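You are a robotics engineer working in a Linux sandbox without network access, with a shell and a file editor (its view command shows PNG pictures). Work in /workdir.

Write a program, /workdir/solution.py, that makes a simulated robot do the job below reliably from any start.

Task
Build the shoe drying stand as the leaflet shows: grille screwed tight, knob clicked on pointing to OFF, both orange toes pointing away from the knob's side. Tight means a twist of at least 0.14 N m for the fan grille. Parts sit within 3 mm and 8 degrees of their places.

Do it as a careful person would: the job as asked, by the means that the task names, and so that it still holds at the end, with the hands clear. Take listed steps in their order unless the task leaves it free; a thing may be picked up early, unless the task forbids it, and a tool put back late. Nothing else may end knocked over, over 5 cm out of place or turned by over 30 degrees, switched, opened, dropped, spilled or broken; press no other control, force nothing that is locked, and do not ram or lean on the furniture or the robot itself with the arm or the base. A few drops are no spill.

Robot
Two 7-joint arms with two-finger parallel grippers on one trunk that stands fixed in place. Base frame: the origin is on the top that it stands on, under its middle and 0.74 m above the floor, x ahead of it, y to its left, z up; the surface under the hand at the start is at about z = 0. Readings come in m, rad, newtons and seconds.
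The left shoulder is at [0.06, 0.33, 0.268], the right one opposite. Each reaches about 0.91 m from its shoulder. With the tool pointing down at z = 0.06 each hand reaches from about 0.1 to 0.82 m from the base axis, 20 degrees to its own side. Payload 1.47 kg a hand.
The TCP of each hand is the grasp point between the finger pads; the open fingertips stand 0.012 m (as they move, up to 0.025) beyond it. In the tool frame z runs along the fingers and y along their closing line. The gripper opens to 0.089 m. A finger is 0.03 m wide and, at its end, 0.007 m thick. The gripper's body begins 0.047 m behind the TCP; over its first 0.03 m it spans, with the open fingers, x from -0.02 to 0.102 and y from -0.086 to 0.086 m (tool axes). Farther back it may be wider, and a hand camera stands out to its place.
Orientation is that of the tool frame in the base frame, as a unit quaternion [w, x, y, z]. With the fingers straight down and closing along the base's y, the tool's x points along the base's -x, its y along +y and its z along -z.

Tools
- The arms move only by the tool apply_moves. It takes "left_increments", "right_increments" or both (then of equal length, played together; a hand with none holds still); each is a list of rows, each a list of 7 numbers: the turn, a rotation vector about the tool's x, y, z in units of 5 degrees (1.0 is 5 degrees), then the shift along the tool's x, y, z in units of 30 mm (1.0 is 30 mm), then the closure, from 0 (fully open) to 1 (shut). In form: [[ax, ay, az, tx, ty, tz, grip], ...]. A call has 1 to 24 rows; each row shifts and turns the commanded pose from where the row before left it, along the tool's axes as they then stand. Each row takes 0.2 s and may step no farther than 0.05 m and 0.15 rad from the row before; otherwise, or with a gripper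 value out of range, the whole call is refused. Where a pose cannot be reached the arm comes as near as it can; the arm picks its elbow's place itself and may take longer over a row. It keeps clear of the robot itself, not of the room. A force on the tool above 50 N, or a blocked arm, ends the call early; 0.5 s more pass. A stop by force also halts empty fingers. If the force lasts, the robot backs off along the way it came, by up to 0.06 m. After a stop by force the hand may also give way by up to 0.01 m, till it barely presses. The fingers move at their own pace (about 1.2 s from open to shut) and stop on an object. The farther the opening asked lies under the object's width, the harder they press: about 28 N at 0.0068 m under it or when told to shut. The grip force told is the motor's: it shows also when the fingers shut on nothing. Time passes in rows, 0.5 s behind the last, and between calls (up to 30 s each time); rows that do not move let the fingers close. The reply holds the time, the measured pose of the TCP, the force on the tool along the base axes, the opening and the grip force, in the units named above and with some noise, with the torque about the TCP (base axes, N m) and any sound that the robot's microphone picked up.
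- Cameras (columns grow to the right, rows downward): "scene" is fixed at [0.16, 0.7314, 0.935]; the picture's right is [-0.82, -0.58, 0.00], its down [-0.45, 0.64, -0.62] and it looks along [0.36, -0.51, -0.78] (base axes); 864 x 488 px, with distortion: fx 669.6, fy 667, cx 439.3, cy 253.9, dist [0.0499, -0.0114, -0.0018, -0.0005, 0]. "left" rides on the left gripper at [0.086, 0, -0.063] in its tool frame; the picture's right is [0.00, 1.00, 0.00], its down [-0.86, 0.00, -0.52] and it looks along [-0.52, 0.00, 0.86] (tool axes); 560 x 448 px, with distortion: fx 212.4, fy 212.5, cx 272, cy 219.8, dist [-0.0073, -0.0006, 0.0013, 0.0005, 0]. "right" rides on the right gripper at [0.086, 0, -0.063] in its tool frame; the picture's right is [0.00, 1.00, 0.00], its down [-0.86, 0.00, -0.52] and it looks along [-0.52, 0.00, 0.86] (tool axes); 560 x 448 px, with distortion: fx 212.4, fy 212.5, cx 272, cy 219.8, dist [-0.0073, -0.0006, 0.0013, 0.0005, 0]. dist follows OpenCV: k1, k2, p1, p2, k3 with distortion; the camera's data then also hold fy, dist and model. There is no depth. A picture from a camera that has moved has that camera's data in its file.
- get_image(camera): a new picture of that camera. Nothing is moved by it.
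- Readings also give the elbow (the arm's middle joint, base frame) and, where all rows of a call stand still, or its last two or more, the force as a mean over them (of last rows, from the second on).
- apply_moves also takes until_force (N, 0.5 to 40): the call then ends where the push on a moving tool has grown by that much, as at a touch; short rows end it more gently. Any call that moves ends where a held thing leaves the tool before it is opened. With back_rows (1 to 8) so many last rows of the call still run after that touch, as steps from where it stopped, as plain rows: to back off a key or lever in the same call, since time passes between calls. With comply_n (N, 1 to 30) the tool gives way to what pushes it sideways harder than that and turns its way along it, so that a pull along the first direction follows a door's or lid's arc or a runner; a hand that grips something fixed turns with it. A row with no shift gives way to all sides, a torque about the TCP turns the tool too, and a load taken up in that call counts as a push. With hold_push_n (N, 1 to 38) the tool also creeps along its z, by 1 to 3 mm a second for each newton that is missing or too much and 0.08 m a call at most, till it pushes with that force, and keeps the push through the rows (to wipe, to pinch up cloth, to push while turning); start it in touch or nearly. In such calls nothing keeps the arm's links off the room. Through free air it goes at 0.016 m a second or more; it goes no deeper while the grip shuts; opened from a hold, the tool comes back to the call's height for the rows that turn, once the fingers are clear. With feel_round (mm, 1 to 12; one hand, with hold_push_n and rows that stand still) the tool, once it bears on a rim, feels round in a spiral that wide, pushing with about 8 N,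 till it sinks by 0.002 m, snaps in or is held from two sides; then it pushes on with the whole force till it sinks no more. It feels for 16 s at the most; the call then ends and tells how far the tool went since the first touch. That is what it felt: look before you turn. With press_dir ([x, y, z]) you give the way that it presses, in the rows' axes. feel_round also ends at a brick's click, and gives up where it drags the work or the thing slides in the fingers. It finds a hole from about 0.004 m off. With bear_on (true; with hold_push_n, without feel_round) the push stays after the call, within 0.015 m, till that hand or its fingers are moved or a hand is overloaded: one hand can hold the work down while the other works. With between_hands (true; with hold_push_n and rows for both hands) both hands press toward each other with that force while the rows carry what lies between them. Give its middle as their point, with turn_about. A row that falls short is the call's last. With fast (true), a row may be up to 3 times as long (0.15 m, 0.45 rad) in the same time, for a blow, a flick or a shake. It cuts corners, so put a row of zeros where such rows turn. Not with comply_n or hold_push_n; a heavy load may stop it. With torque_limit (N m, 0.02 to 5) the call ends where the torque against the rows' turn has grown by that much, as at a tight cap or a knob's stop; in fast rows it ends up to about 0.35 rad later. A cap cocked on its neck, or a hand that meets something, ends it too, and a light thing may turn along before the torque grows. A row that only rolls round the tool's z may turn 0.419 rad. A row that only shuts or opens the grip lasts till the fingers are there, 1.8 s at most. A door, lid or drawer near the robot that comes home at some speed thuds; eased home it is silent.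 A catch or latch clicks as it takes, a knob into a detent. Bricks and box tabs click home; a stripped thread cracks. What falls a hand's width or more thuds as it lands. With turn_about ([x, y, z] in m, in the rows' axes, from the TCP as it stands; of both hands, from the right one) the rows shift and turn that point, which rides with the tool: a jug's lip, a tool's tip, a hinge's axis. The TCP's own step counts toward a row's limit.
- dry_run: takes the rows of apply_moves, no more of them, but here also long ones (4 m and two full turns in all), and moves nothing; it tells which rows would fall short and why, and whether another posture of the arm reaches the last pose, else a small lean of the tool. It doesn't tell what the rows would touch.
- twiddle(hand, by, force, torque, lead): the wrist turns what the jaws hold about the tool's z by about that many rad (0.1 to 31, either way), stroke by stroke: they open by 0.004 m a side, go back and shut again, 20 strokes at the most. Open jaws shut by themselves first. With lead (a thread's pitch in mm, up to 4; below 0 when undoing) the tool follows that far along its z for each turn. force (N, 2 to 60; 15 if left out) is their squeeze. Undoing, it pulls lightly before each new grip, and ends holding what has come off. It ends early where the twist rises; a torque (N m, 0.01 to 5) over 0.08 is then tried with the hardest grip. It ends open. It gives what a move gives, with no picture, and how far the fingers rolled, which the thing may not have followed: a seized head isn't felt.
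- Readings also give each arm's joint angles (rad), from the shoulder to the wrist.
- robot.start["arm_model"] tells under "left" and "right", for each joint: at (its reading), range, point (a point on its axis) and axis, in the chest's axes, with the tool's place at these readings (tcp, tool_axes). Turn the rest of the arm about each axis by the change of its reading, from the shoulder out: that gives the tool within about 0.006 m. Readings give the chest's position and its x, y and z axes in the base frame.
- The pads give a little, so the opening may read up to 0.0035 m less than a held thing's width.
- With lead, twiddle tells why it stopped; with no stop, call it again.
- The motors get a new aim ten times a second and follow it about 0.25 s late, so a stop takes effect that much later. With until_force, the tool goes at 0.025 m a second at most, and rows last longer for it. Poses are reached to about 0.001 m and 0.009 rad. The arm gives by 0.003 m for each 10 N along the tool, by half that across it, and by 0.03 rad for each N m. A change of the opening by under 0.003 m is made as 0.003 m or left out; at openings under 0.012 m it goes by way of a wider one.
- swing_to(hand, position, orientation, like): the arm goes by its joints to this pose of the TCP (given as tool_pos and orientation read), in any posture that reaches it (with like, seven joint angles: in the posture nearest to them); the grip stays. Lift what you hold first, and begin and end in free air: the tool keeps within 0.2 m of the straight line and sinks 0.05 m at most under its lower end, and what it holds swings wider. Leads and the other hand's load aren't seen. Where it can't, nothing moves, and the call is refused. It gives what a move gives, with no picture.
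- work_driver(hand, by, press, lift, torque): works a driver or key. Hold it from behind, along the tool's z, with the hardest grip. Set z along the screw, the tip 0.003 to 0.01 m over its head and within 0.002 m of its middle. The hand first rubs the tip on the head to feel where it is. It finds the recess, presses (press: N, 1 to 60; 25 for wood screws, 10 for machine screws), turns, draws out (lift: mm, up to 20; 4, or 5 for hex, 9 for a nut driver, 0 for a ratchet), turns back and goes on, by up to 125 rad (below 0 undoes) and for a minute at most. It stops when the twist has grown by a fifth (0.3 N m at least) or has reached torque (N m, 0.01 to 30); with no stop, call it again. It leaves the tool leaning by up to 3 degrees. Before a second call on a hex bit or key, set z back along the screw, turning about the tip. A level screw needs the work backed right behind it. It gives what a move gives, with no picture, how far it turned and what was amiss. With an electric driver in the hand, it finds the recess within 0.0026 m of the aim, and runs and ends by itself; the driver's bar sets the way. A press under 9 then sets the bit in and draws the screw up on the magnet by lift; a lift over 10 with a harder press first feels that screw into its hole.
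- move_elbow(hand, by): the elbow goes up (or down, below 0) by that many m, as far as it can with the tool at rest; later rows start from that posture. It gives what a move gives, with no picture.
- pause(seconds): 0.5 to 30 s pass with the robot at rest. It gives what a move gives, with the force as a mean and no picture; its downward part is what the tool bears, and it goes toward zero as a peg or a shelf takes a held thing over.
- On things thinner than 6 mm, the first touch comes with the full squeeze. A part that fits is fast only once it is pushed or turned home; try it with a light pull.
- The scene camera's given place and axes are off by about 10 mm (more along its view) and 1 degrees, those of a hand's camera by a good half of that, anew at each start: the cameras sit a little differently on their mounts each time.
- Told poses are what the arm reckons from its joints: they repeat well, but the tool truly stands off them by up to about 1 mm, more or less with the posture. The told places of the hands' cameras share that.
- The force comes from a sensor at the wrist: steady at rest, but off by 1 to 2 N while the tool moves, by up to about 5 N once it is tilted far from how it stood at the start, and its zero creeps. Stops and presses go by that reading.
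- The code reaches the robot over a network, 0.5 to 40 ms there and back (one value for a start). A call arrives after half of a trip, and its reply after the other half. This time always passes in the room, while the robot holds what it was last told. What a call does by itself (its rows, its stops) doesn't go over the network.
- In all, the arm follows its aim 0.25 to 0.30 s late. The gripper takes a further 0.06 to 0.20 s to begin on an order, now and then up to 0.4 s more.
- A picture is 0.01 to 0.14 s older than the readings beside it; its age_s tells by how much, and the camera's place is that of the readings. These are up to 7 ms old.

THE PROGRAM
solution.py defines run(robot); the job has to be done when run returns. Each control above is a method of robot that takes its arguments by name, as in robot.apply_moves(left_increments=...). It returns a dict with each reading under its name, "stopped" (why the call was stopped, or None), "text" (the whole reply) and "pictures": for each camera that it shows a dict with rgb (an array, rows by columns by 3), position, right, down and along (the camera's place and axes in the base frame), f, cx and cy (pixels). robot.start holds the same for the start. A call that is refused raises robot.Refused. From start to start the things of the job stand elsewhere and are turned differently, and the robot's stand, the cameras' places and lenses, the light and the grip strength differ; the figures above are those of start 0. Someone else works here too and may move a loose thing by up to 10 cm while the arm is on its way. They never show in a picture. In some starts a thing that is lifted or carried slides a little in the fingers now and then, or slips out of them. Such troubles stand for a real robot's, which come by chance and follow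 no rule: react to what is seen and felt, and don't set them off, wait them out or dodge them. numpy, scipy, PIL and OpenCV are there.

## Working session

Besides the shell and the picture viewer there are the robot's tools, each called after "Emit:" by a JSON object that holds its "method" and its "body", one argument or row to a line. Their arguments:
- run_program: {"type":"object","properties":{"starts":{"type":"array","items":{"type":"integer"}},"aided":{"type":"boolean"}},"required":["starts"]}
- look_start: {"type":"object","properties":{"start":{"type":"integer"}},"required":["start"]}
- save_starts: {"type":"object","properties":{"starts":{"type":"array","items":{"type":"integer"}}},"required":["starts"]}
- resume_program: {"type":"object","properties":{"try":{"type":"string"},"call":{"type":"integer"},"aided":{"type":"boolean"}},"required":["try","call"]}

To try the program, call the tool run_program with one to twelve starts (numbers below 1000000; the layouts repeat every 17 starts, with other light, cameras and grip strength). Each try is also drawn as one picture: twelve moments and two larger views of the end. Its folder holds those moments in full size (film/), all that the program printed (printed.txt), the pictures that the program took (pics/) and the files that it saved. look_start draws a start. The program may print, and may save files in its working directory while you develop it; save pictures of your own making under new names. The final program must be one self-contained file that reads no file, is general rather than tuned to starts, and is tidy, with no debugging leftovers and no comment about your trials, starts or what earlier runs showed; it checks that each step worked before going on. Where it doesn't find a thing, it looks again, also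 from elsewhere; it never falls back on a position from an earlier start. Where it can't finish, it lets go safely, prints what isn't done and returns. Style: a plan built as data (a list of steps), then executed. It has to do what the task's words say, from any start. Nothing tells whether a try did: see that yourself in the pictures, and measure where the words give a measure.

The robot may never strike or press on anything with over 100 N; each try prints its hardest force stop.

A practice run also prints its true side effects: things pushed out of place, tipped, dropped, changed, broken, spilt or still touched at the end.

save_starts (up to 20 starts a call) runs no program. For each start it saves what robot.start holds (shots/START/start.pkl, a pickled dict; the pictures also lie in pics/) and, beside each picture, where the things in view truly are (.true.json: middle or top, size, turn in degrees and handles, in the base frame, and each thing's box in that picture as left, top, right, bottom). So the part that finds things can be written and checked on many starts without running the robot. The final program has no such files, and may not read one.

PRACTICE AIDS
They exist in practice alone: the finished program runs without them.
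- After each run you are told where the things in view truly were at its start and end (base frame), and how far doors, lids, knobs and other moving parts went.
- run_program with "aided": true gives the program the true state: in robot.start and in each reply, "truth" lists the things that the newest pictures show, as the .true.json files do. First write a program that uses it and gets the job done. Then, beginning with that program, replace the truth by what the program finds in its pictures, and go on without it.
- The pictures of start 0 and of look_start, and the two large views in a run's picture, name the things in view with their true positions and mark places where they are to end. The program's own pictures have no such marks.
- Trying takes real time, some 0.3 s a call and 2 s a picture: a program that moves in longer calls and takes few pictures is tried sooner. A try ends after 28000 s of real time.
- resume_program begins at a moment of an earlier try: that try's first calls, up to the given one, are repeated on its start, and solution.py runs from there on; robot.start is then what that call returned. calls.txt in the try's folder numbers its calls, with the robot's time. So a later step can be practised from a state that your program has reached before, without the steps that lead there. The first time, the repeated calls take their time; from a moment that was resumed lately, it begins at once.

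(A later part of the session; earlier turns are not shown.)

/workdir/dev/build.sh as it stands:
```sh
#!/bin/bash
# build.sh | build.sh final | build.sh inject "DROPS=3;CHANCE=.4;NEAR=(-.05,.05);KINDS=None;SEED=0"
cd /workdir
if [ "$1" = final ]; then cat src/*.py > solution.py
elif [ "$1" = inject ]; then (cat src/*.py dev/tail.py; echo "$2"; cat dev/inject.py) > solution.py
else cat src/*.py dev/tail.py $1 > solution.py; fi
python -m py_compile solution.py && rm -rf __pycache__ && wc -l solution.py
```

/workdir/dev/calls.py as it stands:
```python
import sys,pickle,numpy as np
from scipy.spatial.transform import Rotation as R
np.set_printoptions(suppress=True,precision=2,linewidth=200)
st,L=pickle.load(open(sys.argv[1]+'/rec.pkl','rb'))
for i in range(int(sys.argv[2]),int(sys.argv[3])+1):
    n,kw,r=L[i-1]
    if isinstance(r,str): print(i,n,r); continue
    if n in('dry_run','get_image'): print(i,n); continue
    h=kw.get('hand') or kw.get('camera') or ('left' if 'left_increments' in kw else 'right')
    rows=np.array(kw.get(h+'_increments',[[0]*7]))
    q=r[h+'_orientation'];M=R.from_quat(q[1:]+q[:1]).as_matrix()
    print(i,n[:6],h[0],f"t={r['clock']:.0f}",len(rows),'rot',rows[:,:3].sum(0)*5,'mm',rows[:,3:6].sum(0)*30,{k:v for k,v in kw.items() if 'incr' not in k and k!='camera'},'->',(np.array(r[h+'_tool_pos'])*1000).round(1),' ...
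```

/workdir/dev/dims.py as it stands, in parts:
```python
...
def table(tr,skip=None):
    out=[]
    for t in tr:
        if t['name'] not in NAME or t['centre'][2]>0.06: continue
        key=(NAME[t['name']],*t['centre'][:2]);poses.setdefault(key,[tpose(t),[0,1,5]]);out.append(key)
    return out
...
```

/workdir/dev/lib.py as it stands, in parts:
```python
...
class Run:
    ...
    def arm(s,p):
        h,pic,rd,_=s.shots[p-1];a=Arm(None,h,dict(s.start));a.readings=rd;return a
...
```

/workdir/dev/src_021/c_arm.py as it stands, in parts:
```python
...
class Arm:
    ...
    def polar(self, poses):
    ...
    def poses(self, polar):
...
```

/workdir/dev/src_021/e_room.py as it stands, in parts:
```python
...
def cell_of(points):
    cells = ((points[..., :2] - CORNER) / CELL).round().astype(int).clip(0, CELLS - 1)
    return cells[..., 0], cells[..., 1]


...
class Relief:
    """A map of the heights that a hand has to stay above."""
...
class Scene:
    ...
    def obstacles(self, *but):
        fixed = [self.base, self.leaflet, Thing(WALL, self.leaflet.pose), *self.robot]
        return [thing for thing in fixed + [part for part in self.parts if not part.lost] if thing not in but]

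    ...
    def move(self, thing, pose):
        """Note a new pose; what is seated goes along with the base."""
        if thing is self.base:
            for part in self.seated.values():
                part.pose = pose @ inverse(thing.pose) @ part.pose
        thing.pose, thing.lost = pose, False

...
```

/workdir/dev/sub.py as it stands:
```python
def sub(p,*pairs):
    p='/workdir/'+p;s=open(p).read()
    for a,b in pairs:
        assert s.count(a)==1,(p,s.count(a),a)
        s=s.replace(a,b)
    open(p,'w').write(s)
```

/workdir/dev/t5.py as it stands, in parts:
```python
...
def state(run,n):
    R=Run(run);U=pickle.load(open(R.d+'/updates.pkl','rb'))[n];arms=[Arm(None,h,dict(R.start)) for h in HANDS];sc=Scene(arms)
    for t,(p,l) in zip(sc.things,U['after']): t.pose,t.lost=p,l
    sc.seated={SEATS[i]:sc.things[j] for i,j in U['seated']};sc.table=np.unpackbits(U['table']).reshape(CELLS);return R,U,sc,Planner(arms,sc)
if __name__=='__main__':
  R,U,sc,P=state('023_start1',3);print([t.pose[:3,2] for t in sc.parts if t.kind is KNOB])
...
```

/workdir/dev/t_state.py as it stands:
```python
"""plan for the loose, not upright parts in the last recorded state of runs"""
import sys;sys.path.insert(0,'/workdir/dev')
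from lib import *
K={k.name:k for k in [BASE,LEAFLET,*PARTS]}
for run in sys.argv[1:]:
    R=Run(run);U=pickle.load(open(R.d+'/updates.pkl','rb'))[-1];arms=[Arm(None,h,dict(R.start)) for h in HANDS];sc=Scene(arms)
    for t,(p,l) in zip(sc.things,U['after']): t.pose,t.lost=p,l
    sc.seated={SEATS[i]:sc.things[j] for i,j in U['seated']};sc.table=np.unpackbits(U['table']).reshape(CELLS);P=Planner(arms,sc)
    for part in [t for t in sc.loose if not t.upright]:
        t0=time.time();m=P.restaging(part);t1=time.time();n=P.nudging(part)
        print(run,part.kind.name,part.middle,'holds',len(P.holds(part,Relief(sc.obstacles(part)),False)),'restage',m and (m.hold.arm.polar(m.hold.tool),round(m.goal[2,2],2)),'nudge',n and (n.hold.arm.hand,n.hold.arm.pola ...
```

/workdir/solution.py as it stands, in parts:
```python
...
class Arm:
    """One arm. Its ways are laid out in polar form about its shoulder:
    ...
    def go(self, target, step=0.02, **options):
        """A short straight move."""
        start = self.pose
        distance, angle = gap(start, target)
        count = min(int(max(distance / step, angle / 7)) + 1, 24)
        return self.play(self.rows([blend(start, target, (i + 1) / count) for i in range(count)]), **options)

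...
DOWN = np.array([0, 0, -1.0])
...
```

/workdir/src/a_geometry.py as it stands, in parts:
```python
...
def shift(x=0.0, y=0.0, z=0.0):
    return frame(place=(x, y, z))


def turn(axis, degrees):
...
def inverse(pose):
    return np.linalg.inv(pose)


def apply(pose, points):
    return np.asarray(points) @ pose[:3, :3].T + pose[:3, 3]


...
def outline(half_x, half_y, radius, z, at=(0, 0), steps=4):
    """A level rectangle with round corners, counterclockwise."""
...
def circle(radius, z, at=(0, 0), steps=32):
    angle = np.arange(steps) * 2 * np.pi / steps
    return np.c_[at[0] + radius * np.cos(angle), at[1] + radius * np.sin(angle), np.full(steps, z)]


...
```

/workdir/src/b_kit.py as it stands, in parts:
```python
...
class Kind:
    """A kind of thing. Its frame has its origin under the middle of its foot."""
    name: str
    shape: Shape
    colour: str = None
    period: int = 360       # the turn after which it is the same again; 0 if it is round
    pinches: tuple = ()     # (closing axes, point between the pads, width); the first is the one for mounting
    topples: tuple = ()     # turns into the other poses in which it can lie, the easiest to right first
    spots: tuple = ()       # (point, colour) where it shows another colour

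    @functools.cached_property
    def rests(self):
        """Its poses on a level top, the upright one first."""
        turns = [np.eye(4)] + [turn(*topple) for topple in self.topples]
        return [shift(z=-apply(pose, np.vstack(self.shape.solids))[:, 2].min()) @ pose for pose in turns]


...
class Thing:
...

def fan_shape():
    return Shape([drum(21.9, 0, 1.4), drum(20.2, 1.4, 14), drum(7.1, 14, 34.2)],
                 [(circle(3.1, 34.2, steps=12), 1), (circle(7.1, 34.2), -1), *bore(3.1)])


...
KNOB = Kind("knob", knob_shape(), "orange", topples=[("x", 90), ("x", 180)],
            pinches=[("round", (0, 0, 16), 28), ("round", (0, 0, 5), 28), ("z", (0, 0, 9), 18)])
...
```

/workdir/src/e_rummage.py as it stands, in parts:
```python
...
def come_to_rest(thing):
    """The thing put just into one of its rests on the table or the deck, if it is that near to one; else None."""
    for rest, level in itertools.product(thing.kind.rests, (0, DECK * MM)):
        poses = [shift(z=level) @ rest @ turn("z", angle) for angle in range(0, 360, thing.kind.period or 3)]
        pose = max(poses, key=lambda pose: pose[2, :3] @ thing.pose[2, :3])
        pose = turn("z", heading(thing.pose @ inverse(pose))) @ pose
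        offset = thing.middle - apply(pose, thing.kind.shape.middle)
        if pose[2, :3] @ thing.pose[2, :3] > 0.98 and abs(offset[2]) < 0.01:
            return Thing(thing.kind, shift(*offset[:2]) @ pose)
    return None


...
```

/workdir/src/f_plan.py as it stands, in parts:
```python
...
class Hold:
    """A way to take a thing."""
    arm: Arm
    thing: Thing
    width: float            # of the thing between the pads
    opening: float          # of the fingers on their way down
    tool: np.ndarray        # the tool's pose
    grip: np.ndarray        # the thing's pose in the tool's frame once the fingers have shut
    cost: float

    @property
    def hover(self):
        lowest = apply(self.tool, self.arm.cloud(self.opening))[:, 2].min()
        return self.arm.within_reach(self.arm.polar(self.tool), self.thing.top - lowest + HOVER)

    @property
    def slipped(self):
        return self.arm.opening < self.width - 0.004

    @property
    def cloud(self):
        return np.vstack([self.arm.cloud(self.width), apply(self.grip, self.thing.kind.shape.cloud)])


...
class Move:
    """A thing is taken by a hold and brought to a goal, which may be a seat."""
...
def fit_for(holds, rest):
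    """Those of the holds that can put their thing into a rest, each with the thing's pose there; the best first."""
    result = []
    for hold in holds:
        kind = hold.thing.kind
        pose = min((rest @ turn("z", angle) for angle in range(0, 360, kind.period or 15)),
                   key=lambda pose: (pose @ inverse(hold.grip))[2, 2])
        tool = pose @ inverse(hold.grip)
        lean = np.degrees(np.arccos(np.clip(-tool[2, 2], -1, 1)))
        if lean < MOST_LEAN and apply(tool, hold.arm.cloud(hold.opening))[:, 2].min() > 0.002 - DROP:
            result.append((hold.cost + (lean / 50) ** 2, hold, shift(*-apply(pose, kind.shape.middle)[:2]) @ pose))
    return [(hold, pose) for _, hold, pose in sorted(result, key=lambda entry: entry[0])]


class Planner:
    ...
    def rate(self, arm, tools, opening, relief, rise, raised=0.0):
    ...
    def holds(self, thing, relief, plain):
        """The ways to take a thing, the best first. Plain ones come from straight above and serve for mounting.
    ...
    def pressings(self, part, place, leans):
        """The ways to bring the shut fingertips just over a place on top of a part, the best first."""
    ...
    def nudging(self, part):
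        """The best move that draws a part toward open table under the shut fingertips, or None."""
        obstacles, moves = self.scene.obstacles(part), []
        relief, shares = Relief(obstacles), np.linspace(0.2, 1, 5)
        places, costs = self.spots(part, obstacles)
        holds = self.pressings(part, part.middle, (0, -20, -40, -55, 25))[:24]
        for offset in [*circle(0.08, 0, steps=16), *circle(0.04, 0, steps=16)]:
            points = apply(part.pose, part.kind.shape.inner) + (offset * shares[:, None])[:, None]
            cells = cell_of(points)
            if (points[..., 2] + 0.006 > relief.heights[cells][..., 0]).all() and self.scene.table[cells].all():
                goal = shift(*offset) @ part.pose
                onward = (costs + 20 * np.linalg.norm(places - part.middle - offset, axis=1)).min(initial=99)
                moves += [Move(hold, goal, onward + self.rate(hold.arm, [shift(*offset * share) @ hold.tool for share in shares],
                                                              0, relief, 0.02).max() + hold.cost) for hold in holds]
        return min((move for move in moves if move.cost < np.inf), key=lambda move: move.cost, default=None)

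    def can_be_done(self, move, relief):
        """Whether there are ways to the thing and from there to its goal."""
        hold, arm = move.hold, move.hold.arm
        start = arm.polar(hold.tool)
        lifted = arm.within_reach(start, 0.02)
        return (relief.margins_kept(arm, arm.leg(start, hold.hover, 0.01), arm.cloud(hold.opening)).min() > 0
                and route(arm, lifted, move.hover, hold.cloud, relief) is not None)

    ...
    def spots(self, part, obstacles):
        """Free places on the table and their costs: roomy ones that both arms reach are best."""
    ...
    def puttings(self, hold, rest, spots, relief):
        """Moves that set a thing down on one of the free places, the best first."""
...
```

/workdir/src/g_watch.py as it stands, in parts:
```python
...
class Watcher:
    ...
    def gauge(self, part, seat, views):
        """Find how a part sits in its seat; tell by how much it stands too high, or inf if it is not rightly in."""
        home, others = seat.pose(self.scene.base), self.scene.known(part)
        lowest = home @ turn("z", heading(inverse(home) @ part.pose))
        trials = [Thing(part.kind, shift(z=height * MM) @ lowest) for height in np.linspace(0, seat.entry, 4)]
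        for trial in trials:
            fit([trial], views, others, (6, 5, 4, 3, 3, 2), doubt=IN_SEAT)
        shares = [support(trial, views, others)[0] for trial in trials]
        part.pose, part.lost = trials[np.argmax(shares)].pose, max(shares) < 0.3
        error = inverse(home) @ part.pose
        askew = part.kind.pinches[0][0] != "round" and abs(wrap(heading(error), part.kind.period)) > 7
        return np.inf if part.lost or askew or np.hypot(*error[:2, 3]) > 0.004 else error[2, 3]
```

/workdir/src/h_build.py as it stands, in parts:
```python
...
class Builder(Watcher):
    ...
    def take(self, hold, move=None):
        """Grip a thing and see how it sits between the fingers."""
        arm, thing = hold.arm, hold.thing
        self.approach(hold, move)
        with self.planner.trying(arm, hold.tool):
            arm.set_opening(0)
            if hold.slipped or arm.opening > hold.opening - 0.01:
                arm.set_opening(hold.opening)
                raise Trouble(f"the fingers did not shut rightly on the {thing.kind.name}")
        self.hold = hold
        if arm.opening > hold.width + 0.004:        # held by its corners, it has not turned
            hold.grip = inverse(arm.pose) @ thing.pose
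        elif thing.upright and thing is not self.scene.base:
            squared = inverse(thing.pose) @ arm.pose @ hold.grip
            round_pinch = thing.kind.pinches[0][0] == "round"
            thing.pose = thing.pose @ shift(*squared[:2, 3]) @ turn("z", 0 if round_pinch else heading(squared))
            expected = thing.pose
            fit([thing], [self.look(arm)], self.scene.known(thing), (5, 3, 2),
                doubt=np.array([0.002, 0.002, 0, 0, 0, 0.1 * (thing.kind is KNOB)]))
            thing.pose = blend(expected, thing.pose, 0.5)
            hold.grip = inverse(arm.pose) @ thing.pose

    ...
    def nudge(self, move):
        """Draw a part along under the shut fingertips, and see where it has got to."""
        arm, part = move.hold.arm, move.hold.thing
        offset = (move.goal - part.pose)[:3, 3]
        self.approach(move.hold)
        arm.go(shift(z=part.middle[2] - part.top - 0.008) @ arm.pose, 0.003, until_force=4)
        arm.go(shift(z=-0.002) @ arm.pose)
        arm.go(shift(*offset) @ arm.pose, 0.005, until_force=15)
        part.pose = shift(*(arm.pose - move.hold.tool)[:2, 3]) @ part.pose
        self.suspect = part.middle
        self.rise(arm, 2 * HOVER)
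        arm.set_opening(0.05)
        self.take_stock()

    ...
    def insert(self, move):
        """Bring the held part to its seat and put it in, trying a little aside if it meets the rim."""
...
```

```bash
cd /workdir && cat > dev/t9.py <<'EOF'
exec(open('/workdir/dev/t5.py').read().split("if __name__")[0])
for n in (2,3,8):
    R,U,sc,P=state('024_start3',n);part=[t for t in sc.parts if t.kind is KNOB][0];obs=sc.obstacles(part);relief=Relief(obs);spots=P.spots(part,obs)
    H=P.holds(part,relief,False);print(n,len(H),[len(fit_for(H,r)) for r in KNOB.rests],len(spots[0]),np.sort(spots[1])[:3],spots[0][np.argsort(spots[1])[:3],:2].ravel())
    op=fit_for(H,KNOB.rests[1])
    for hold,pose in op[:4]:
        M=P.puttings(hold,pose,spots,relief);print('  ',hold.arm.hand,hold.arm.polar(hold.tool),hold.width,round(hold.cost,1),len(M),[(m.hold.arm.polar(m.tool),P.can_be_done(m,relief),len(fit_for(P.holds(Thing(KNOB,m.goal),relief,False),KNOB.rests[0]))) for m in M[:1]])
EOF
python dev/t9.py
```

```text
2 371 [0, 0, 371] 549 [0.14 0.21 0.37] [ 0.22  0.    0.2   0.    0.22 -0.02]
3 488 [0, 0, 488] 549 [0.1  0.17 0.33] [ 0.22  0.    0.2   0.    0.22 -0.02]
8 518 [0, 0, 518] 549 [0.02 0.09 0.25] [ 0.22  0.    0.2   0.    0.22 -0.02]
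```

```bash
cd /workdir && python - <<'EOF'
import sys;sys.path.insert(0,'dev')
from sub import sub
import glob
f=[x for x in glob.glob('src/*.py') if 'def fan_shape' in open(x).read()][0]
sub(f,('''    @functools.cached_property
    def rests(self):''','''    @property
    def round(self):
        return self.pinches[0][0] == "round"

    @functools.cached_property
    def turns(self):
        """The turns about its axis after which it has the same outline."""
        return np.array([turn("z", angle) for angle in range(0, 360, 3 if self.round else self.period)])

    @functools.cached_property
    def rests(self):'''))
sub('src/f_plan.py',('''        pose = min((rest @ turn("z", angle) for angle in range(0, 360, kind.period or 15)),
                   key=lambda pose: (pose @ inverse(hold.grip))[2, 2])
''','''        poses = rest @ kind.turns
        pose = poses[(poses @ inverse(hold.grip))[:, 2, 2].argmin()]
'''))
sub('src/e_rummage.py',('''        poses = [shift(z=level) @ rest @ turn("z", angle) for angle in range(0, 360, thing.kind.period or 3)]
        pose = max(poses, key=lambda pose: pose[2, :3] @ thing.pose[2, :3])
''','''        pose = max(shift(z=level) @ rest @ thing.kind.turns, key=lambda pose: pose[2, :3] @ thing.pose[2, :3])
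'''))
sub('src/g_watch.py',('part.kind.pinches[0][0] != "round" and','not part.kind.round and'))
sub('src/h_build.py',('''            round_pinch = thing.kind.pinches[0][0] == "round"
''',''),('0 if round_pinch else','0 if thing.kind.round else'))
EOF
grep -n "pinches\[0\]" src/*.py; python dev/t9.py | cut -c1-200; python dev/t_state.py 024_start3 022_start4 | cut -c1-250
```

```text
src/b_kit.py:18:        return self.pinches[0][0] == "round"
src/f_plan.py:279:            _, (*_, height), width = seat.kind.pinches[0]
2 371 [0, 2, 371] 549 [0.14 0.21 0.37] [ 0.22  0.    0.2   0.    0.22 -0.02]
   right [  0.5   60.86   0.04  -0.91 -59.99  -0.86] 0.028 6.6 35 [(array([ 0.37, 61.41,  0.03,  1.76, 29.97, -1.11]), True, 2)]
   left [  0.33 -43.22   0.04  58.41  13.72 103.22] 0.028 7.9 45 [(array([  0.39, -66.56,   0.03,  -2.42,  29.92,   6.87]), True, 0)]
3 488 [0, 10, 488] 549 [0.1  0.17 0.33] [ 0.22  0.    0.2   0.    0.22 -0.02]
   right [  0.45  60.31   0.03 -15.84 -57.87 -15.31] 0.028 3.3 39 [(array([ 0.37, 61.48,  0.03,  0.59, 29.99, -1.54]), True, 2)]
   right [  0.45  59.89   0.03   0.12 -60.     0.11] 0.028 3.5 39 [(array([ 0.37, 61.48,  0.03,  0.59, 29.99, -1.54]), True, 2)]
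   right [  0.45  60.31   0.04 -15.84 -57.87 -15.31] 0.028 3.7 35 [(array([ 0.37, 61.45,  0.03,  0.57, 30.  , -1.51]), True, 2)]
   right [  0.45  59.89   0.04   0.12 -60.     0.11] 0.028 3.9 35 [(array([ 0.37, 61.45,  0.03,  0.57, 30.  , -1.51]), True, 2)]
8 518 [0, 4, 518] 549 [0.02 0.09 0.25] [ 0.22  0.    0.2   0.    0.22 -0.02]
   right [  0.38  60.89   0.04  41.77 -43.08  44.11] 0.028 4.8 34 [(array([ 0.37, 61.43,  0.03,  1.31, 29.98, -1.26]), True, 2)]
   left [  0.38 -61.96   0.04  40.95  43.86 136.96] 0.028 5.0 39 [(array([  0.39, -66.55,   0.03,  -2.87,  29.87,   6.71]), True, 0)]
   right [  0.38  60.89   0.03  41.77 -43.08  44.11] 0.028 5.0 40 [(array([ 0.37, 61.45,  0.03,  1.32, 29.98, -1.29]), True, 2)]
   left [  0.38 -61.96   0.03  40.95  43.86 136.96] 0.028 5.2 40 [(array([  0.39, -63.29,   0.03,  -1.16,  29.98,   3.45]), True, 2)]
022_start4 filter [ 0.44 -0.26  0.01] holds 2 restage (array([   0.7 ,  -56.83,    0.03,    0.  ,    0.  , -135.02]), np.float64(0.0)) nudge ('right', array([  0.39,  10.94,   0.04,  -0.  ,   0.  , -60.  ]), array([-0.07, -0.03]), np.float64(2.4)) 0.
```

```bash
cd /workdir && python dev/calls.py runs/024_start3 177 182 | cut -c1-260; sed -n 178,183p runs/024_start3/calls.txt | cut -c1-120; cat src/*.py > solution.py; cat >> solution.py <<'EOF'
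def run(robot):
    arm = Arm.__new__(Arm); arm.robot=robot; arm.hand="left"; arm.readings=dict(robot.start); arm.closure=1.0; arm.sounds=""
    down = (arm.pose[:3, :3].T @ DOWN).tolist()
    for i in range(1):
        r = arm.go(shift(-0.031, -0.074) @ arm.pose, 0.004, hold_push_n=4, press_dir=down, until_force=15)
        print(r["text"][-900:])
EOF
```

```text
177 get_image
178 apply_ l t=437 2 rot [ 0.48 -0.06  2.62] mm [-0.19 -1.69 16.33] {'until_force': 6} -> [307.8 115.4  50.7] z [-0.1  0.3] yaw 76.4 F [0.0, -0.1, -0.1] w 0.0 elb  
179 apply_ l t=438 6 rot [-0. -0.  0.] mm [ 0.07 -0.03 17.17] {'until_force': 4} -> [307.8 115.2  42.7] z [-0.1  0.3] yaw 76.5 F [0.4, -0.5, 0.2] w 0.0 elb  stopped in row 5 (left hand): 
180 apply_ l t=439 1 rot [-0.  0. -0.] mm [ 0.01 -0.    2.  ] {} -> [308.1 114.9  42.6] z [-0.1  0.1] yaw 76.4 F [-0.6, 1.0, 5.0] w 0.0 elb  
181 apply_ l t=442 16 rot [-0. -0.  0.] mm [79.05 12.31 -0.08] {'until_force': 15} -> [288.6  69.2  42.7] z [-0.1  0.3] yaw 76.4 F [-0.2, -0.2, 0.7] w 0.0 elb  stopped in row 12 (left hand):
182 apply_ l t=443 3 rot [ 0.  0. -0.] mm [ -0.2   0.1 -50. ] {} -> [288.4  69.3  92.4] z [0.  0.2] yaw 76.4 F [-0.2, -0.3, -0.5] w 0.0 elb  
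178 436.8 s apply_moves
179 438.3 s apply_moves
180 439.0 s apply_moves
181 441.9 s apply_moves
182 443.0 s apply_moves
183 444.5 s apply_moves
```

Emit:
{"method": "resume_program", "body": {
  "try": "024_start3",
  "call": 179
}}

```text
start 3: the program ran to its end; ended at 443 s after 1 calls; force stops 0; side effects: sd knob is still touched; picture: runs/025_start3/film.png
truly, at the start (base frame, m): drying stand base middle [0.49, 0.05, 0.039], turned -90.0 degrees; long air duct middle [0.66, -0.021, 0.048], turned -147.0 degrees; long air duct middle [0.471, -0.164, 0.048], turned -87.0 degrees; long air duct middle [0.351, 0.2, 0.048], turned 124.0 degrees; long air duct middle [0.346, -0.033, 0.048], turned 80.0 degrees; short air duct middle [0.305, 0.325, 0.036], turned -13.0 degrees; shoe nozzle middle [0.222, 0.135, 0.029], turned -157.0 degrees; glove paddle middle [0.551, 0.44, 0.04], turned -171.0 degrees; short air duct middle [0.467, -0.25, 0.036], turned 173.0 degrees; shoe nozzle middle [0.72, -0.14, 0.029], turned -26.0 degrees; glove paddle middle [0.617, -0.131, 0.04], turned -151.0 degrees; fan wheel middle [0.326, 0.397, 0.017], turned -64.0 degrees; odor filter middle [0.256, -0.195, 0.023], turned 58.0 degrees; fan grille middle [0.445, 0.356, 0.011], turned 115.0 degrees; timer knob middle [0.324, -0.307, 0.009], turned 16.0 degrees
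truly, at the end (base frame, m): drying stand base middle [0.49, 0.05, 0.039], turned -90.0 degrees; long air duct middle [0.66, -0.021, 0.048], turned -147.0 degrees; long air duct middle [0.471, -0.164, 0.048], turned -87.0 degrees; long air duct middle [0.351, 0.2, 0.048], turned 124.0 degrees; long air duct middle [0.346, -0.033, 0.048], turned 80.0 degrees; short air duct middle [0.305, 0.325, 0.036], turned -13.0 degrees; shoe nozzle middle [0.222, 0.135, 0.029], turned -157.0 degrees; glove paddle middle [0.551, 0.44, 0.04], turned -171.0 degrees; short air duct middle [0.467, -0.25, 0.036], turned 173.0 degrees; shoe nozzle middle [0.72, -0.14, 0.029], turned -26.0 degrees; glove paddle middle [0.617, -0.131, 0.04], turned -151.0 degrees; fan wheel middle [0.457, 0.05, 0.069], turned -121.0 degrees; odor filter middle [0.256, -0.195, 0.023], turned 58.0 degrees; fan grille middle [0.458, 0.05, 0.082], turned 53.0 degrees; timer knob middle [0.279, 0.041, 0.009], turned 40.0 degrees
clock: 443.0
left_tool_pos: [0.2782, 0.0406, 0.0428]
left_orientation: [0.001, -0.619, 0.785, 0.001]
left_ft_force: [0.3, 2.3, 5.6]
left_torque: [0.04, -0.01, -0.01]
left_opening: 0.0
left_grip_force: 21.9
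left_joint angles: [0.473, 0.035, 0.447, 2.637, -0.042, 0.475, -0.848]
left_elbow: [0.1011, 0.283, 0.559]
right_tool_pos: [0.1882, -0.6023, 0.3603]
right_orientation: [-0.002, 0.887, 0.461, -0.002]
right_ft_force: [0.0, 0.3, 0.1]
right_torque: [-0.05, -0.01, -0.01]
right_opening: 0.0496
right_grip_force: 0.1
right_joint angles: [-0.422, -0.688, -0.461, 2.178, -0.288, 1.6, -1.754]
right_elbow: [-0.0859, -0.2899, 0.524]
left joints allow a turn about the tool's z of: [2.094, -3.84]
chest position: [-0.0001, 0.0002, 0.268]
chest axes: [[1.0, 0.0, 0.0001], [0.0, 1.0, 0.0], [-0.0001, 0.0, 1.0]]
```

```bash
cd /workdir && python - <<'EOF'
import sys;sys.path.insert(0,'dev')
from sub import sub
sub('src/h_build.py',('''        arm.go(shift(z=-0.002) @ arm.pose)
        arm.go(shift(*offset) @ arm.pose, 0.005, until_force=15)
''','''        arm.go(shift(*offset) @ arm.pose, 0.004, until_force=15, hold_push_n=4,
               press_dir=(DOWN @ arm.pose[:3, :3]).tolist())
'''))
sub('src/f_plan.py',('''        holds = self.pressings(part, part.middle, (0, -20, -40, -55, 25))[:24]
        for offset in [*circle(0.08, 0, steps=16), *circle(0.04, 0, steps=16)]:
            points = apply(part.pose, part.kind.shape.inner) + (offset * shares[:, None])[:, None]
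            cells = cell_of(points)
            if (points[..., 2] + 0.006 > relief.heights[cells][..., 0]).all() and self.scene.table[cells].all():
                goal = shift(*offset) @ part.pose
                onward = (costs + 20 * np.linalg.norm(places - part.middle - offset, axis=1)).min(initial=99)
                moves += [Move(hold, goal, onward + self.rate(hold.arm, [shift(*offset * share) @ hold.tool for share in shares],
                                                              0, relief, 0.02).max() + hold.cost) for hold in holds]
        return min((move for move in moves if move.cost < np.inf), key=lambda move: move.cost, default=None)
''','''        holds = self.pressings(part, part.middle, (0, -20, -40, -55, 25))[:24]

        def onward(offset):
            return (costs + 20 * np.linalg.norm(places - part.middle - offset, axis=1)).min(initial=99)

        for offset in [*circle(0.08, 0, steps=16), *circle(0.04, 0, steps=16)]:
            points = apply(part.pose, part.kind.shape.inner) + (offset * shares[:, None])[:, None]
            cells = cell_of(points)
            free = (points[..., 2] + 0.006 > relief.heights[cells][..., 0]).all() and self.scene.table[cells].all()
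            for hold in holds if free and onward(offset) < onward(0) - 0.15 else []:
                tools = [shift(*offset * share) @ hold.tool for share in shares]
                cost = onward(offset) + hold.cost + self.rate(hold.arm, tools, 0, relief, 0.02).max()
                moves.append(Move(hold, shift(*offset) @ part.pose, cost))
        return min((move for move in moves if move.cost < np.inf), key=lambda move: move.cost, default=None)
'''))
EOF
python dev/t2.py 022_start2 | tail -2 | cut -c1-200; python dev/t_state.py 022_start1 022_start3 | cut -c1-330; grep -n -B6 -A8 "TROUBLE" runs/024_start0/trace.txt | cut -c1-160
```

```text
without nozzle ('right', array([  0.54,  11.14,   0.05,   0.3 , -20.  , -59.13]), array([-0.06, -0.06]), np.float64(3.1)) False
without long duct ('right', array([  0.54,  11.14,   0.05,   0.3 , -20.  , -59.13]), array([ 0.03, -0.07]), np.float64(2.4)) True
022_start1 short duct [ 0.84 -0.11  0.02] holds 6 restage (array([  0.81,  15.65,   0.02,  20.7 , -34.23,  31.16]), np.float64(0.0)) nudge ('right', array([  0.81,  16.22,   0.07,  -0.27, -40.  ,  29.61]), array([-0.06, -0.06]), np.float64(5.1)) 1.1 0.8s
022_start3 fan wheel [0.15 0.06 0.02] holds 22 restage (array([  0.29, -72.21,   0.03,  -0.  ,   0.  , -48.89]), np.float64(0.0)) nudge ('left', array([  0.29, -71.75,   0.08,  -0.  ,   0.  ,  -0.  ]), array([ 0.06, -0.06]), np.float64(0.6)) 1.0 1.0s
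76-      refit base p58 n1 0.30/51 err=[-0.8  0.3  0. ] yaw=-0.1 tilt=0
77-    #301 l {'hold_push_n': 14, 'comply_n': 2} z=0.1887 F=[-2.3, 2.2, 14.3] M=[0.14, 0.03, -0.01] w=0.0338
78-    gauge short duct p59 0.9 sup=0.82 err=[0.3 0.5 0.8] yaw=0.9 tilt=0
79-TAKE #305 t=505.6 nozzle right [  0.41  -0.23   0.05   0.    -0.   110.85] cost 0.2
80-      refit nozzle p60 n1 0.01/272 err=[-45.6 -70.1   0.1] yaw=4.7 tilt=0
81-      refit nozzle p60 n1 0.02/250 err=[-24.7 -76.    0.1] yaw=5.4 tilt=0
82:!!! TROUBLE #314 p60 the nozzle is not where it was
83-LOOK AT [ 0.47 -0.32  0.03]
84-   U0 found nozzle in base [0.293 0.044 0.029] tilt 0 sup 0.80 err=[0.  0.9 0.1] yaw=-0.0 tilt=0
85-TAKE #323 t=534.7 nozzle right [ 0.46  8.64  0.05  0.   -0.   97.35] cost 0.2
86-    held p66 w=0.0338 err=[0.5 0.2 0.1] yaw=0.4 tilt=0 grip [-3.8  0.4 51.6]
87-  INSERT nozzle [  0.58  32.44   0.24   0.12   0.11 -39.21] home z=0.2386
88-    regauge p67 sup=0.55  err=[-0.2 -0.1 -0.3] yaw=0.3 tilt=0
89-    #341 r {'hold_push_n': 14, 'comply_n': 2} z=0.2385 F=[-0.8, -1.6, 12.8] M=[-0.01, 0.17, 0.01] w=0.0338
90-    gauge nozzle p68 1.0 sup=0.81 err=[ 0.4 -0.6  1.1] yaw=-0.5 tilt=0
```

```bash
cd /workdir && dev/build.sh inject "DROPS=2;CHANCE=.35;NEAR=(-.05,.15);KINDS=('nozzle','paddle','short duct','filter');SEED=3"
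```

```text
2286 solution.py
```

Emit:
{"method": "run_program", "body": {
  "starts": [11,12,13,14,15,16],
  "aided": true
}}

```text
start 11: the program ran to its end; ended at 1267 s after 728 calls; force stops 0; side effects: none; picture: runs/026_start11/film.png
truly, at the start (base frame, m): drying stand base middle [0.752, -0.074, 0.039], turned -2.0 degrees; long air duct middle [0.533, 0.141, 0.048], turned -39.0 degrees; long air duct middle [0.788, -0.252, 0.048], turned 156.0 degrees; long air duct middle [0.458, 0.142, 0.048], turned -54.0 degrees; long air duct middle [0.315, -0.299, 0.048], turned -63.0 degrees; short air duct middle [0.344, 0.168, 0.036], turned 113.0 degrees; shoe nozzle middle [0.583, 0.067, 0.029], turned 65.0 degrees; glove paddle middle [0.499, 0.314, 0.04], turned 83.0 degrees; short air duct middle [0.718, -0.232, 0.036], turned 26.0 degrees; shoe nozzle middle [0.348, -0.028, 0.029], turned 35.0 degrees; glove paddle middle [0.624, -0.352, 0.04], turned 35.0 degrees; fan wheel middle [0.59, 0.258, 0.017], turned -67.0 degrees; odor filter middle [0.313, -0.157, 0.023], turned -173.0 degrees; fan grille middle [0.45, -0.047, 0.011], turned -23.0 degrees; timer knob middle [0.618, -0.233, 0.009], turned 124.0 degrees
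truly, at the end (base frame, m): drying stand base middle [0.57, -0.116, 0.039], turned -15.0 degrees; long air duct middle [0.434, -0.122, 0.1], turned -15.0 degrees; long air duct middle [0.522, -0.055, 0.1], turned 165.0 degrees; long air duct middle [0.642, -0.087, 0.1], turned -15.0 degrees; long air duct middle [0.686, -0.188, 0.1], turned -104.0 degrees; short air duct middle [0.522, -0.056, 0.168], turned 165.0 degrees; shoe nozzle middle [0.525, -0.042, 0.216], turned -14.0 degrees; glove paddle middle [0.686, -0.188, 0.172], turned -14.0 degrees; short air duct middle [0.641, -0.087, 0.168], turned 75.0 degrees; shoe nozzle middle [0.645, -0.073, 0.216], turned -15.0 degrees; glove paddle middle [0.434, -0.122, 0.172], turned -15.0 degrees; fan wheel middle [0.562, -0.146, 0.069], turned -118.0 degrees; odor filter middle [0.491, -0.132, 0.075], turned 165.0 degrees; fan grille middle [0.562, -0.147, 0.082], turned -34.0 degrees; timer knob middle [0.627, -0.177, 0.061], turned -16.0 degrees
Trouble at 'have the base within reach': the base is not where it was
drop filter: Trouble at 'put the filter in its slot': injected
The stand is built.
CHECK worst 1.2 mm 179 deg; filter [-0.2  0.1 -0. ] yaw 0 tilt 179
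elbow 0.25 t=1267 cpu 111s calls 727 pics 148

start 12: the program ran to its end; ended at 1266 s after 711 calls; force stops 0; side effects: none; picture: runs/026_start12/film.png
truly, at the start (base frame, m): drying stand base middle [0.722, -0.148, 0.039], turned 179.0 degrees; long air duct middle [0.541, 0.109, 0.048], turned 99.0 degrees; long air duct middle [0.361, -0.062, 0.048], turned 72.0 degrees; long air duct middle [0.638, 0.206, 0.048], turned 24.0 degrees; long air duct middle [0.78, -0.309, 0.048], turned -94.0 degrees; short air duct middle [0.283, 0.082, 0.036], turned -40.0 degrees; shoe nozzle middle [0.753, 0.378, 0.029], turned -162.0 degrees; glove paddle middle [0.633, 0.3, 0.04], turned 95.0 degrees; short air duct middle [0.489, -0.188, 0.036], turned -55.0 degrees; shoe nozzle middle [0.459, -0.338, 0.029], turned -122.0 degrees; glove paddle middle [0.271, -0.184, 0.04], turned -96.0 degrees; fan wheel middle [0.479, 0.101, 0.017], turned 81.0 degrees; odor filter middle [0.396, -0.207, 0.023], turned 78.0 degrees; fan grille middle [0.549, 0.01, 0.011], turned 102.0 degrees; timer knob middle [0.46, -0.069, 0.009], turned 110.0 degrees
truly, at the end (base frame, m): drying stand base middle [0.564, -0.18, 0.039], turned -176.0 degrees; long air duct middle [0.628, -0.222, 0.1], turned 94.0 degrees; long air duct middle [0.431, -0.148, 0.1], turned 4.0 degrees; long air duct middle [0.69, -0.132, 0.1], turned -86.0 degrees; long air duct middle [0.504, -0.23, 0.1], turned -86.0 degrees; short air duct middle [0.628, -0.222, 0.168], turned 94.0 degrees; shoe nozzle middle [0.505, -0.245, 0.216], turned -176.0 degrees; glove paddle middle [0.431, -0.148, 0.172], turned -176.0 degrees; short air duct middle [0.504, -0.231, 0.168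], turned -86.0 degrees; shoe nozzle middle [0.629, -0.237, 0.216], turned -176.0 degrees; glove paddle middle [0.69, -0.132, 0.172], turned -176.0 degrees; fan wheel middle [0.562, -0.148, 0.069], turned -53.0 degrees; odor filter middle [0.633, -0.139, 0.075], turned -176.0 degrees; fan grille middle [0.562, -0.148, 0.082], turned 50.0 degrees; timer knob middle [0.491, -0.14, 0.061], turned -175.0 degrees
drop short duct: Trouble at 'put the short ducts on the rear long ducts': injected
drop nozzle: Trouble at 'put the nozzles on the short ducts, toes away from the knob's side': injected
The stand is built.
CHECK worst 1.7 mm 1 deg
elbow 0.36 t=1266 cpu 228s calls 710 pics 139

start 13: the program ran to its end; ended at 1191 s after 695 calls; force stops 0; side effects: none; picture: runs/026_start13/film.png
truly, at the start (base frame, m): drying stand base middle [0.683, -0.03, 0.039], turned -92.0 degrees; long air duct middle [0.853, 0.047, 0.048], turned -122.0 degrees; long air duct middle [0.847, -0.116, 0.048], turned -86.0 degrees; long air duct middle [0.584, 0.355, 0.048], turned 66.0 degrees; long air duct middle [0.844, -0.195, 0.048], turned 136.0 degrees; short air duct middle [0.523, 0.075, 0.036], turned 23.0 degrees; shoe nozzle middle [0.735, 0.375, 0.029], turned -170.0 degrees; glove paddle middle [0.717, 0.229, 0.04], turned -79.0 degrees; short air duct middle [0.918, -0.173, 0.036], turned -106.0 degrees; shoe nozzle middle [0.703, -0.36, 0.029], turned 170.0 degrees; glove paddle middle [0.623, -0.488, 0.04], turned -117.0 degrees; fan wheel middle [0.637, 0.275, 0.017], turned -61.0 degrees; odor filter middle [0.702, -0.262, 0.023], turned 106.0 degrees; fan grille middle [0.542, -0.008, 0.011], turned 160.0 degrees; timer knob middle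 [0.571, -0.253, 0.009], turned -57.0 degrees
truly, at the end (base frame, m): drying stand base middle [0.599, -0.003, 0.039], turned -96.0 degrees; long air duct middle [0.573, 0.13, 0.1], turned -96.0 degrees; long air duct middle [0.637, -0.07, 0.1], turned -97.0 degrees; long air duct middle [0.651, 0.054, 0.1], turned 84.0 degrees; long air duct middle [0.544, -0.128, 0.1], turned 84.0 degrees; short air duct middle [0.638, -0.069, 0.168], turned -7.0 degrees; shoe nozzle middle [0.666, 0.052, 0.216], turned -96.0 degrees; glove paddle middle [0.572, 0.13, 0.172], turned -96.0 degrees; short air duct middle [0.651, 0.054, 0.168], turned -96.0 degrees; shoe nozzle middle [0.652, -0.071, 0.216], turned -97.0 degrees; glove paddle middle [0.544, -0.128, 0.172], turned -96.0 degrees; fan wheel middle [0.567, 0.0, 0.069], turned -14.0 degrees; odor filter middle [0.57, 0.072, 0.076], turned 84.0 degrees; fan grille middle [0.567, 0.0, 0.082], turned 113.0 degrees; timer knob middle [0.546, -0.068, 0.061], turned -95.0 degrees
drop filter: Trouble at 'put the filter in its slot': injected
drop short duct: Trouble at 'put the short ducts on the rear long ducts': injected
Trouble at 'put the short ducts on the rear long ducts': the right arm stopped in row 1 (right hand): the arm was blocked (hand on something outside)
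Trouble at 'put the short ducts on the rear long ducts': the right arm fell short
The stand is built.
CHECK worst 1.7 mm 1 deg
hardest press of base, trunk or arm so far: 43 N
elbow 0.27 t=1190 cpu 151s calls 694 pics 139

start 14: the program ran to its end; ended at 1244 s after 693 calls; force stops 0; side effects: none; picture: runs/026_start14/film.png
truly, at the start (base frame, m): drying stand base middle [0.693, -0.014, 0.039], turned -89.0 degrees; long air duct middle [0.664, 0.238, 0.048], turned 53.0 degrees; long air duct middle [0.57, -0.436, 0.048], turned 42.0 degrees; long air duct middle [0.716, 0.327, 0.048], turned 65.0 degrees; long air duct middle [0.695, -0.226, 0.048], turned 139.0 degrees; short air duct middle [0.558, 0.354, 0.036], turned -49.0 degrees; shoe nozzle middle [0.552, -0.154, 0.029], turned -165.0 degrees; glove paddle middle [0.518, 0.18, 0.04], turned 152.0 degrees; short air duct middle [0.496, -0.348, 0.036], turned 59.0 degrees; shoe nozzle middle [0.835, -0.051, 0.029], turned -29.0 degrees; glove paddle middle [0.479, -0.222, 0.04], turned 69.0 degrees; fan wheel middle [0.543, 0.285, 0.017], turned 87.0 degrees; odor filter middle [0.578, 0.19, 0.023], turned -17.0 degrees; fan grille middle [0.476, 0.073, 0.011], turned -20.0 degrees; timer knob middle [0.568, 0.041, 0.009], turned 121.0 degrees
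truly, at the end (base frame, m): drying stand base middle [0.58, -0.028, 0.039], turned -94.0 degrees; long air duct middle [0.549, 0.105, 0.1], turned 86.0 degrees; long air duct middle [0.531, -0.154, 0.1], turned 86.0 degrees; long air duct middle [0.63, 0.031, 0.1], turned -4.0 degrees; long air duct middle [0.622, -0.092, 0.1], turned 86.0 degrees; short air duct middle [0.63, 0.032, 0.168], turned -4.0 degrees; shoe nozzle middle [0.644, 0.031, 0.216], turned -93.0 degrees; glove paddle middle [0.548, 0.105, 0.172], turned 86.0 degrees; short air duct middle [0.622, -0.092, 0.168], turned 86.0 degrees; shoe nozzle middle [0.636, -0.093, 0.216], turned -94.0 degrees; glove paddle middle [0.53, -0.154, 0.172], turned -94.0 degrees; fan wheel middle [0.548, -0.025, 0.069], turned 133.0 degrees; odor filter middle [0.549, 0.046, 0.076], turned -94.0 degrees; fan grille middle [0.548, -0.025, 0.082], turned -19.0 degrees; timer knob middle [0.53, -0.094, 0.061], turned -95.0 degrees
drop short duct: Trouble at 'put the short ducts on the rear long ducts': injected
drop nozzle: Trouble at 'put the nozzles on the short ducts, toes away from the knob's side': injected
The stand is built.
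CHECK worst 1.4 mm 1 deg
elbow 0.30 t=1244 cpu 210s calls 692 pics 133

start 15: the program ran to its end; ended at 1148 s after 660 calls; force stops 0; side effects: none; picture: runs/026_start15/film.png
truly, at the start (base frame, m): drying stand base middle [0.631, -0.01, 0.039], turned -9.0 degrees; long air duct middle [0.555, 0.38, 0.048], turned -7.0 degrees; long air duct middle [0.295, -0.01, 0.048], turned -55.0 degrees; long air duct middle [0.44, 0.375, 0.048], turned -81.0 degrees; long air duct middle [0.569, -0.162, 0.048], turned 133.0 degrees; short air duct middle [0.414, 0.095, 0.036], turned -172.0 degrees; shoe nozzle middle [0.379, 0.289, 0.029], turned -147.0 degrees; glove paddle middle [0.231, 0.062, 0.04], turned -85.0 degrees; short air duct middle [0.777, -0.161, 0.036], turned 143.0 degrees; shoe nozzle middle [0.341, -0.34, 0.029], turned 85.0 degrees; glove paddle middle [0.337, -0.105, 0.04], turned -173.0 degrees; fan wheel middle [0.396, 0.191, 0.017], turned 1.0 degrees; odor filter middle [0.682, -0.184, 0.023], turned 55.0 degrees; fan grille middle [0.523, 0.191, 0.011], turned -68.0 degrees; timer knob middle [0.418, -0.037, 0.009], turned 130.0 degrees
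truly, at the end (base frame, m): drying stand base middle [0.551, -0.018, 0.039], turned -19.0 degrees; long air duct middle [0.415, -0.014, 0.1], turned -19.0 degrees; long air duct middle [0.507, 0.045, 0.1], turned -19.0 degrees; long air duct middle [0.624, 0.005, 0.1], turned -109.0 degrees; long air duct middle [0.661, -0.098, 0.1], turned 71.0 degrees; short air duct middle [0.624, 0.005, 0.168], turned -109.0 degrees; shoe nozzle middle [0.511, 0.06, 0.216], turned -19.0 degrees; glove paddle middle [0.415, -0.014, 0.172], turned -19.0 degrees; short air duct middle [0.507, 0.046, 0.168], turned 161.0 degrees; shoe nozzle middle [0.628, 0.018, 0.216], turned -19.0 degrees; glove paddle middle [0.661, -0.099, 0.172], turned 161.0 degrees; fan wheel middle [0.54, -0.049, 0.069], turned -14.0 degrees; odor filter middle [0.472, -0.029, 0.075], turned 161.0 degrees; fan grille middle [0.541, -0.048, 0.082], turned -85.0 degrees; timer knob middle [0.603, -0.083, 0.061], turned -21.0 degrees
drop filter: Trouble at 'put the filter in its slot': injected
drop filter: Trouble at 'put the filter in its slot': injected
The stand is built.
CHECK worst 1.4 mm 180 deg; filter [ 0.9 -0.1 -0. ] yaw 0 tilt 180
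elbow 0.38 t=1148 cpu 143s calls 659 pics 134

start 16: the program ran to its end; ended at 705 s after 416 calls; force stops 0; side effects: none; picture: runs/026_start16/film.png
truly, at the start (base frame, m): drying stand base middle [0.695, 0.06, 0.039], turned -90.0 degrees; long air duct middle [0.549, 0.146, 0.048], turned -49.0 degrees; long air duct middle [0.555, -0.22, 0.048], turned 64.0 degrees; long air duct middle [0.67, 0.303, 0.048], turned 46.0 degrees; long air duct middle [0.893, -0.075, 0.048], turned -24.0 degrees; short air duct middle [0.602, 0.441, 0.036], turned 3.0 degrees; shoe nozzle middle [0.672, 0.451, 0.029], turned 29.0 degrees; glove paddle middle [0.769, 0.348, 0.04], turned 0.0 degrees; short air duct middle [0.746, -0.229, 0.036], turned 42.0 degrees; shoe nozzle middle [0.614, -0.331, 0.029], turned 135.0 degrees; glove paddle middle [0.872, -0.185, 0.04], turned 104.0 degrees; fan wheel middle [0.406, 0.14, 0.017], turned -95.0 degrees; odor filter middle [0.789, 0.273, 0.023], turned -122.0 degrees; fan grille middle [0.556, -0.142, 0.011], turned 70.0 degrees; timer knob middle [0.572, 0.046, 0.009], turned 58.0 degrees
truly, at the end (base frame, m): drying stand base middle [0.575, 0.086, 0.039], turned -89.0 degrees; long air duct middle [0.531, 0.215, 0.1], turned 1.0 degrees; long air duct middle [0.538, -0.046, 0.1], turned 91.0 degrees; long air duct middle [0.619, 0.149, 0.1], turned 91.0 degrees; long air duct middle [0.642, -0.028, 0.1], turned 0.0 degrees; short air duct middle [0.602, 0.441, 0.036], turned 3.0 degrees; shoe nozzle middle [0.672, 0.451, 0.029], turned 29.0 degrees; glove paddle middle [0.769, 0.348, 0.04], turned 0.0 degrees; short air duct middle [0.746, -0.229, 0.036], turned 42.0 degrees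; shoe nozzle middle [0.614, -0.331, 0.029], turned 135.0 degrees; glove paddle middle [0.426, -0.25, 0.04], turned 90.0 degrees; fan wheel middle [0.543, 0.085, 0.069], turned -41.0 degrees; odor filter middle [0.537, 0.156, 0.075], turned -89.0 degrees; fan grille middle [0.543, 0.085, 0.082], turned 72.0 degrees; timer knob middle [0.531, 0.015, 0.061], turned -86.0 degrees
Trouble at 'put the long ducts on the base': the right arm fell short
Trouble at 'have both hands free': the right arm fell short
Trouble at 'have both hands free': the right arm fell short
Trouble at 'have both hands free': the right arm fell short
Trouble at 'have both hands free': the right arm fell short
Trouble at 'have both hands free': the right arm fell short
Trouble at 'have both hands free': the right arm fell short
Trouble at 'have both hands free': the right arm fell short
Trouble at 'have both hands free': the right arm fell short
Not done: have both hands free; find the base and all parts; have the base within reach; lay out the parts that are hard to get at; put the fan wheel on its pin; set the grille on the housing; screw the grille tight; set the knob on its shaft; point the knob to OFF; click the knob on; see that the knob still points to OFF; put the filter in its slot; put the long ducts on the base; put the short ducts on the rear long ducts; put the nozzles on the short ducts, toes away from the knob's side; put the paddles on the front long ducts; check the stand; take the hands away
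CHECK worst 402.8 mm 136 deg; rear long duct [53.2 19.  -0.4] yaw -1 tilt 0; short duct [-292.5  -12.8 -131.9] yaw 2 tilt 0; short duct [ 255.9  119.5 -131.9] yaw 41 tilt 0; nozzle [-301.3   43.2 -187.1] yaw 118 tilt 0; nozzle [ 355.6  -28.5 -187.1] yaw -136 tilt 0; paddle [-128.6  238.5 -132. ] yaw 89 tilt 0; paddle [ 203.3 -114.8 -132. ] yaw -1 tilt 0
elbow 0.29 t=705 cpu 41s calls 415 pics 73
```

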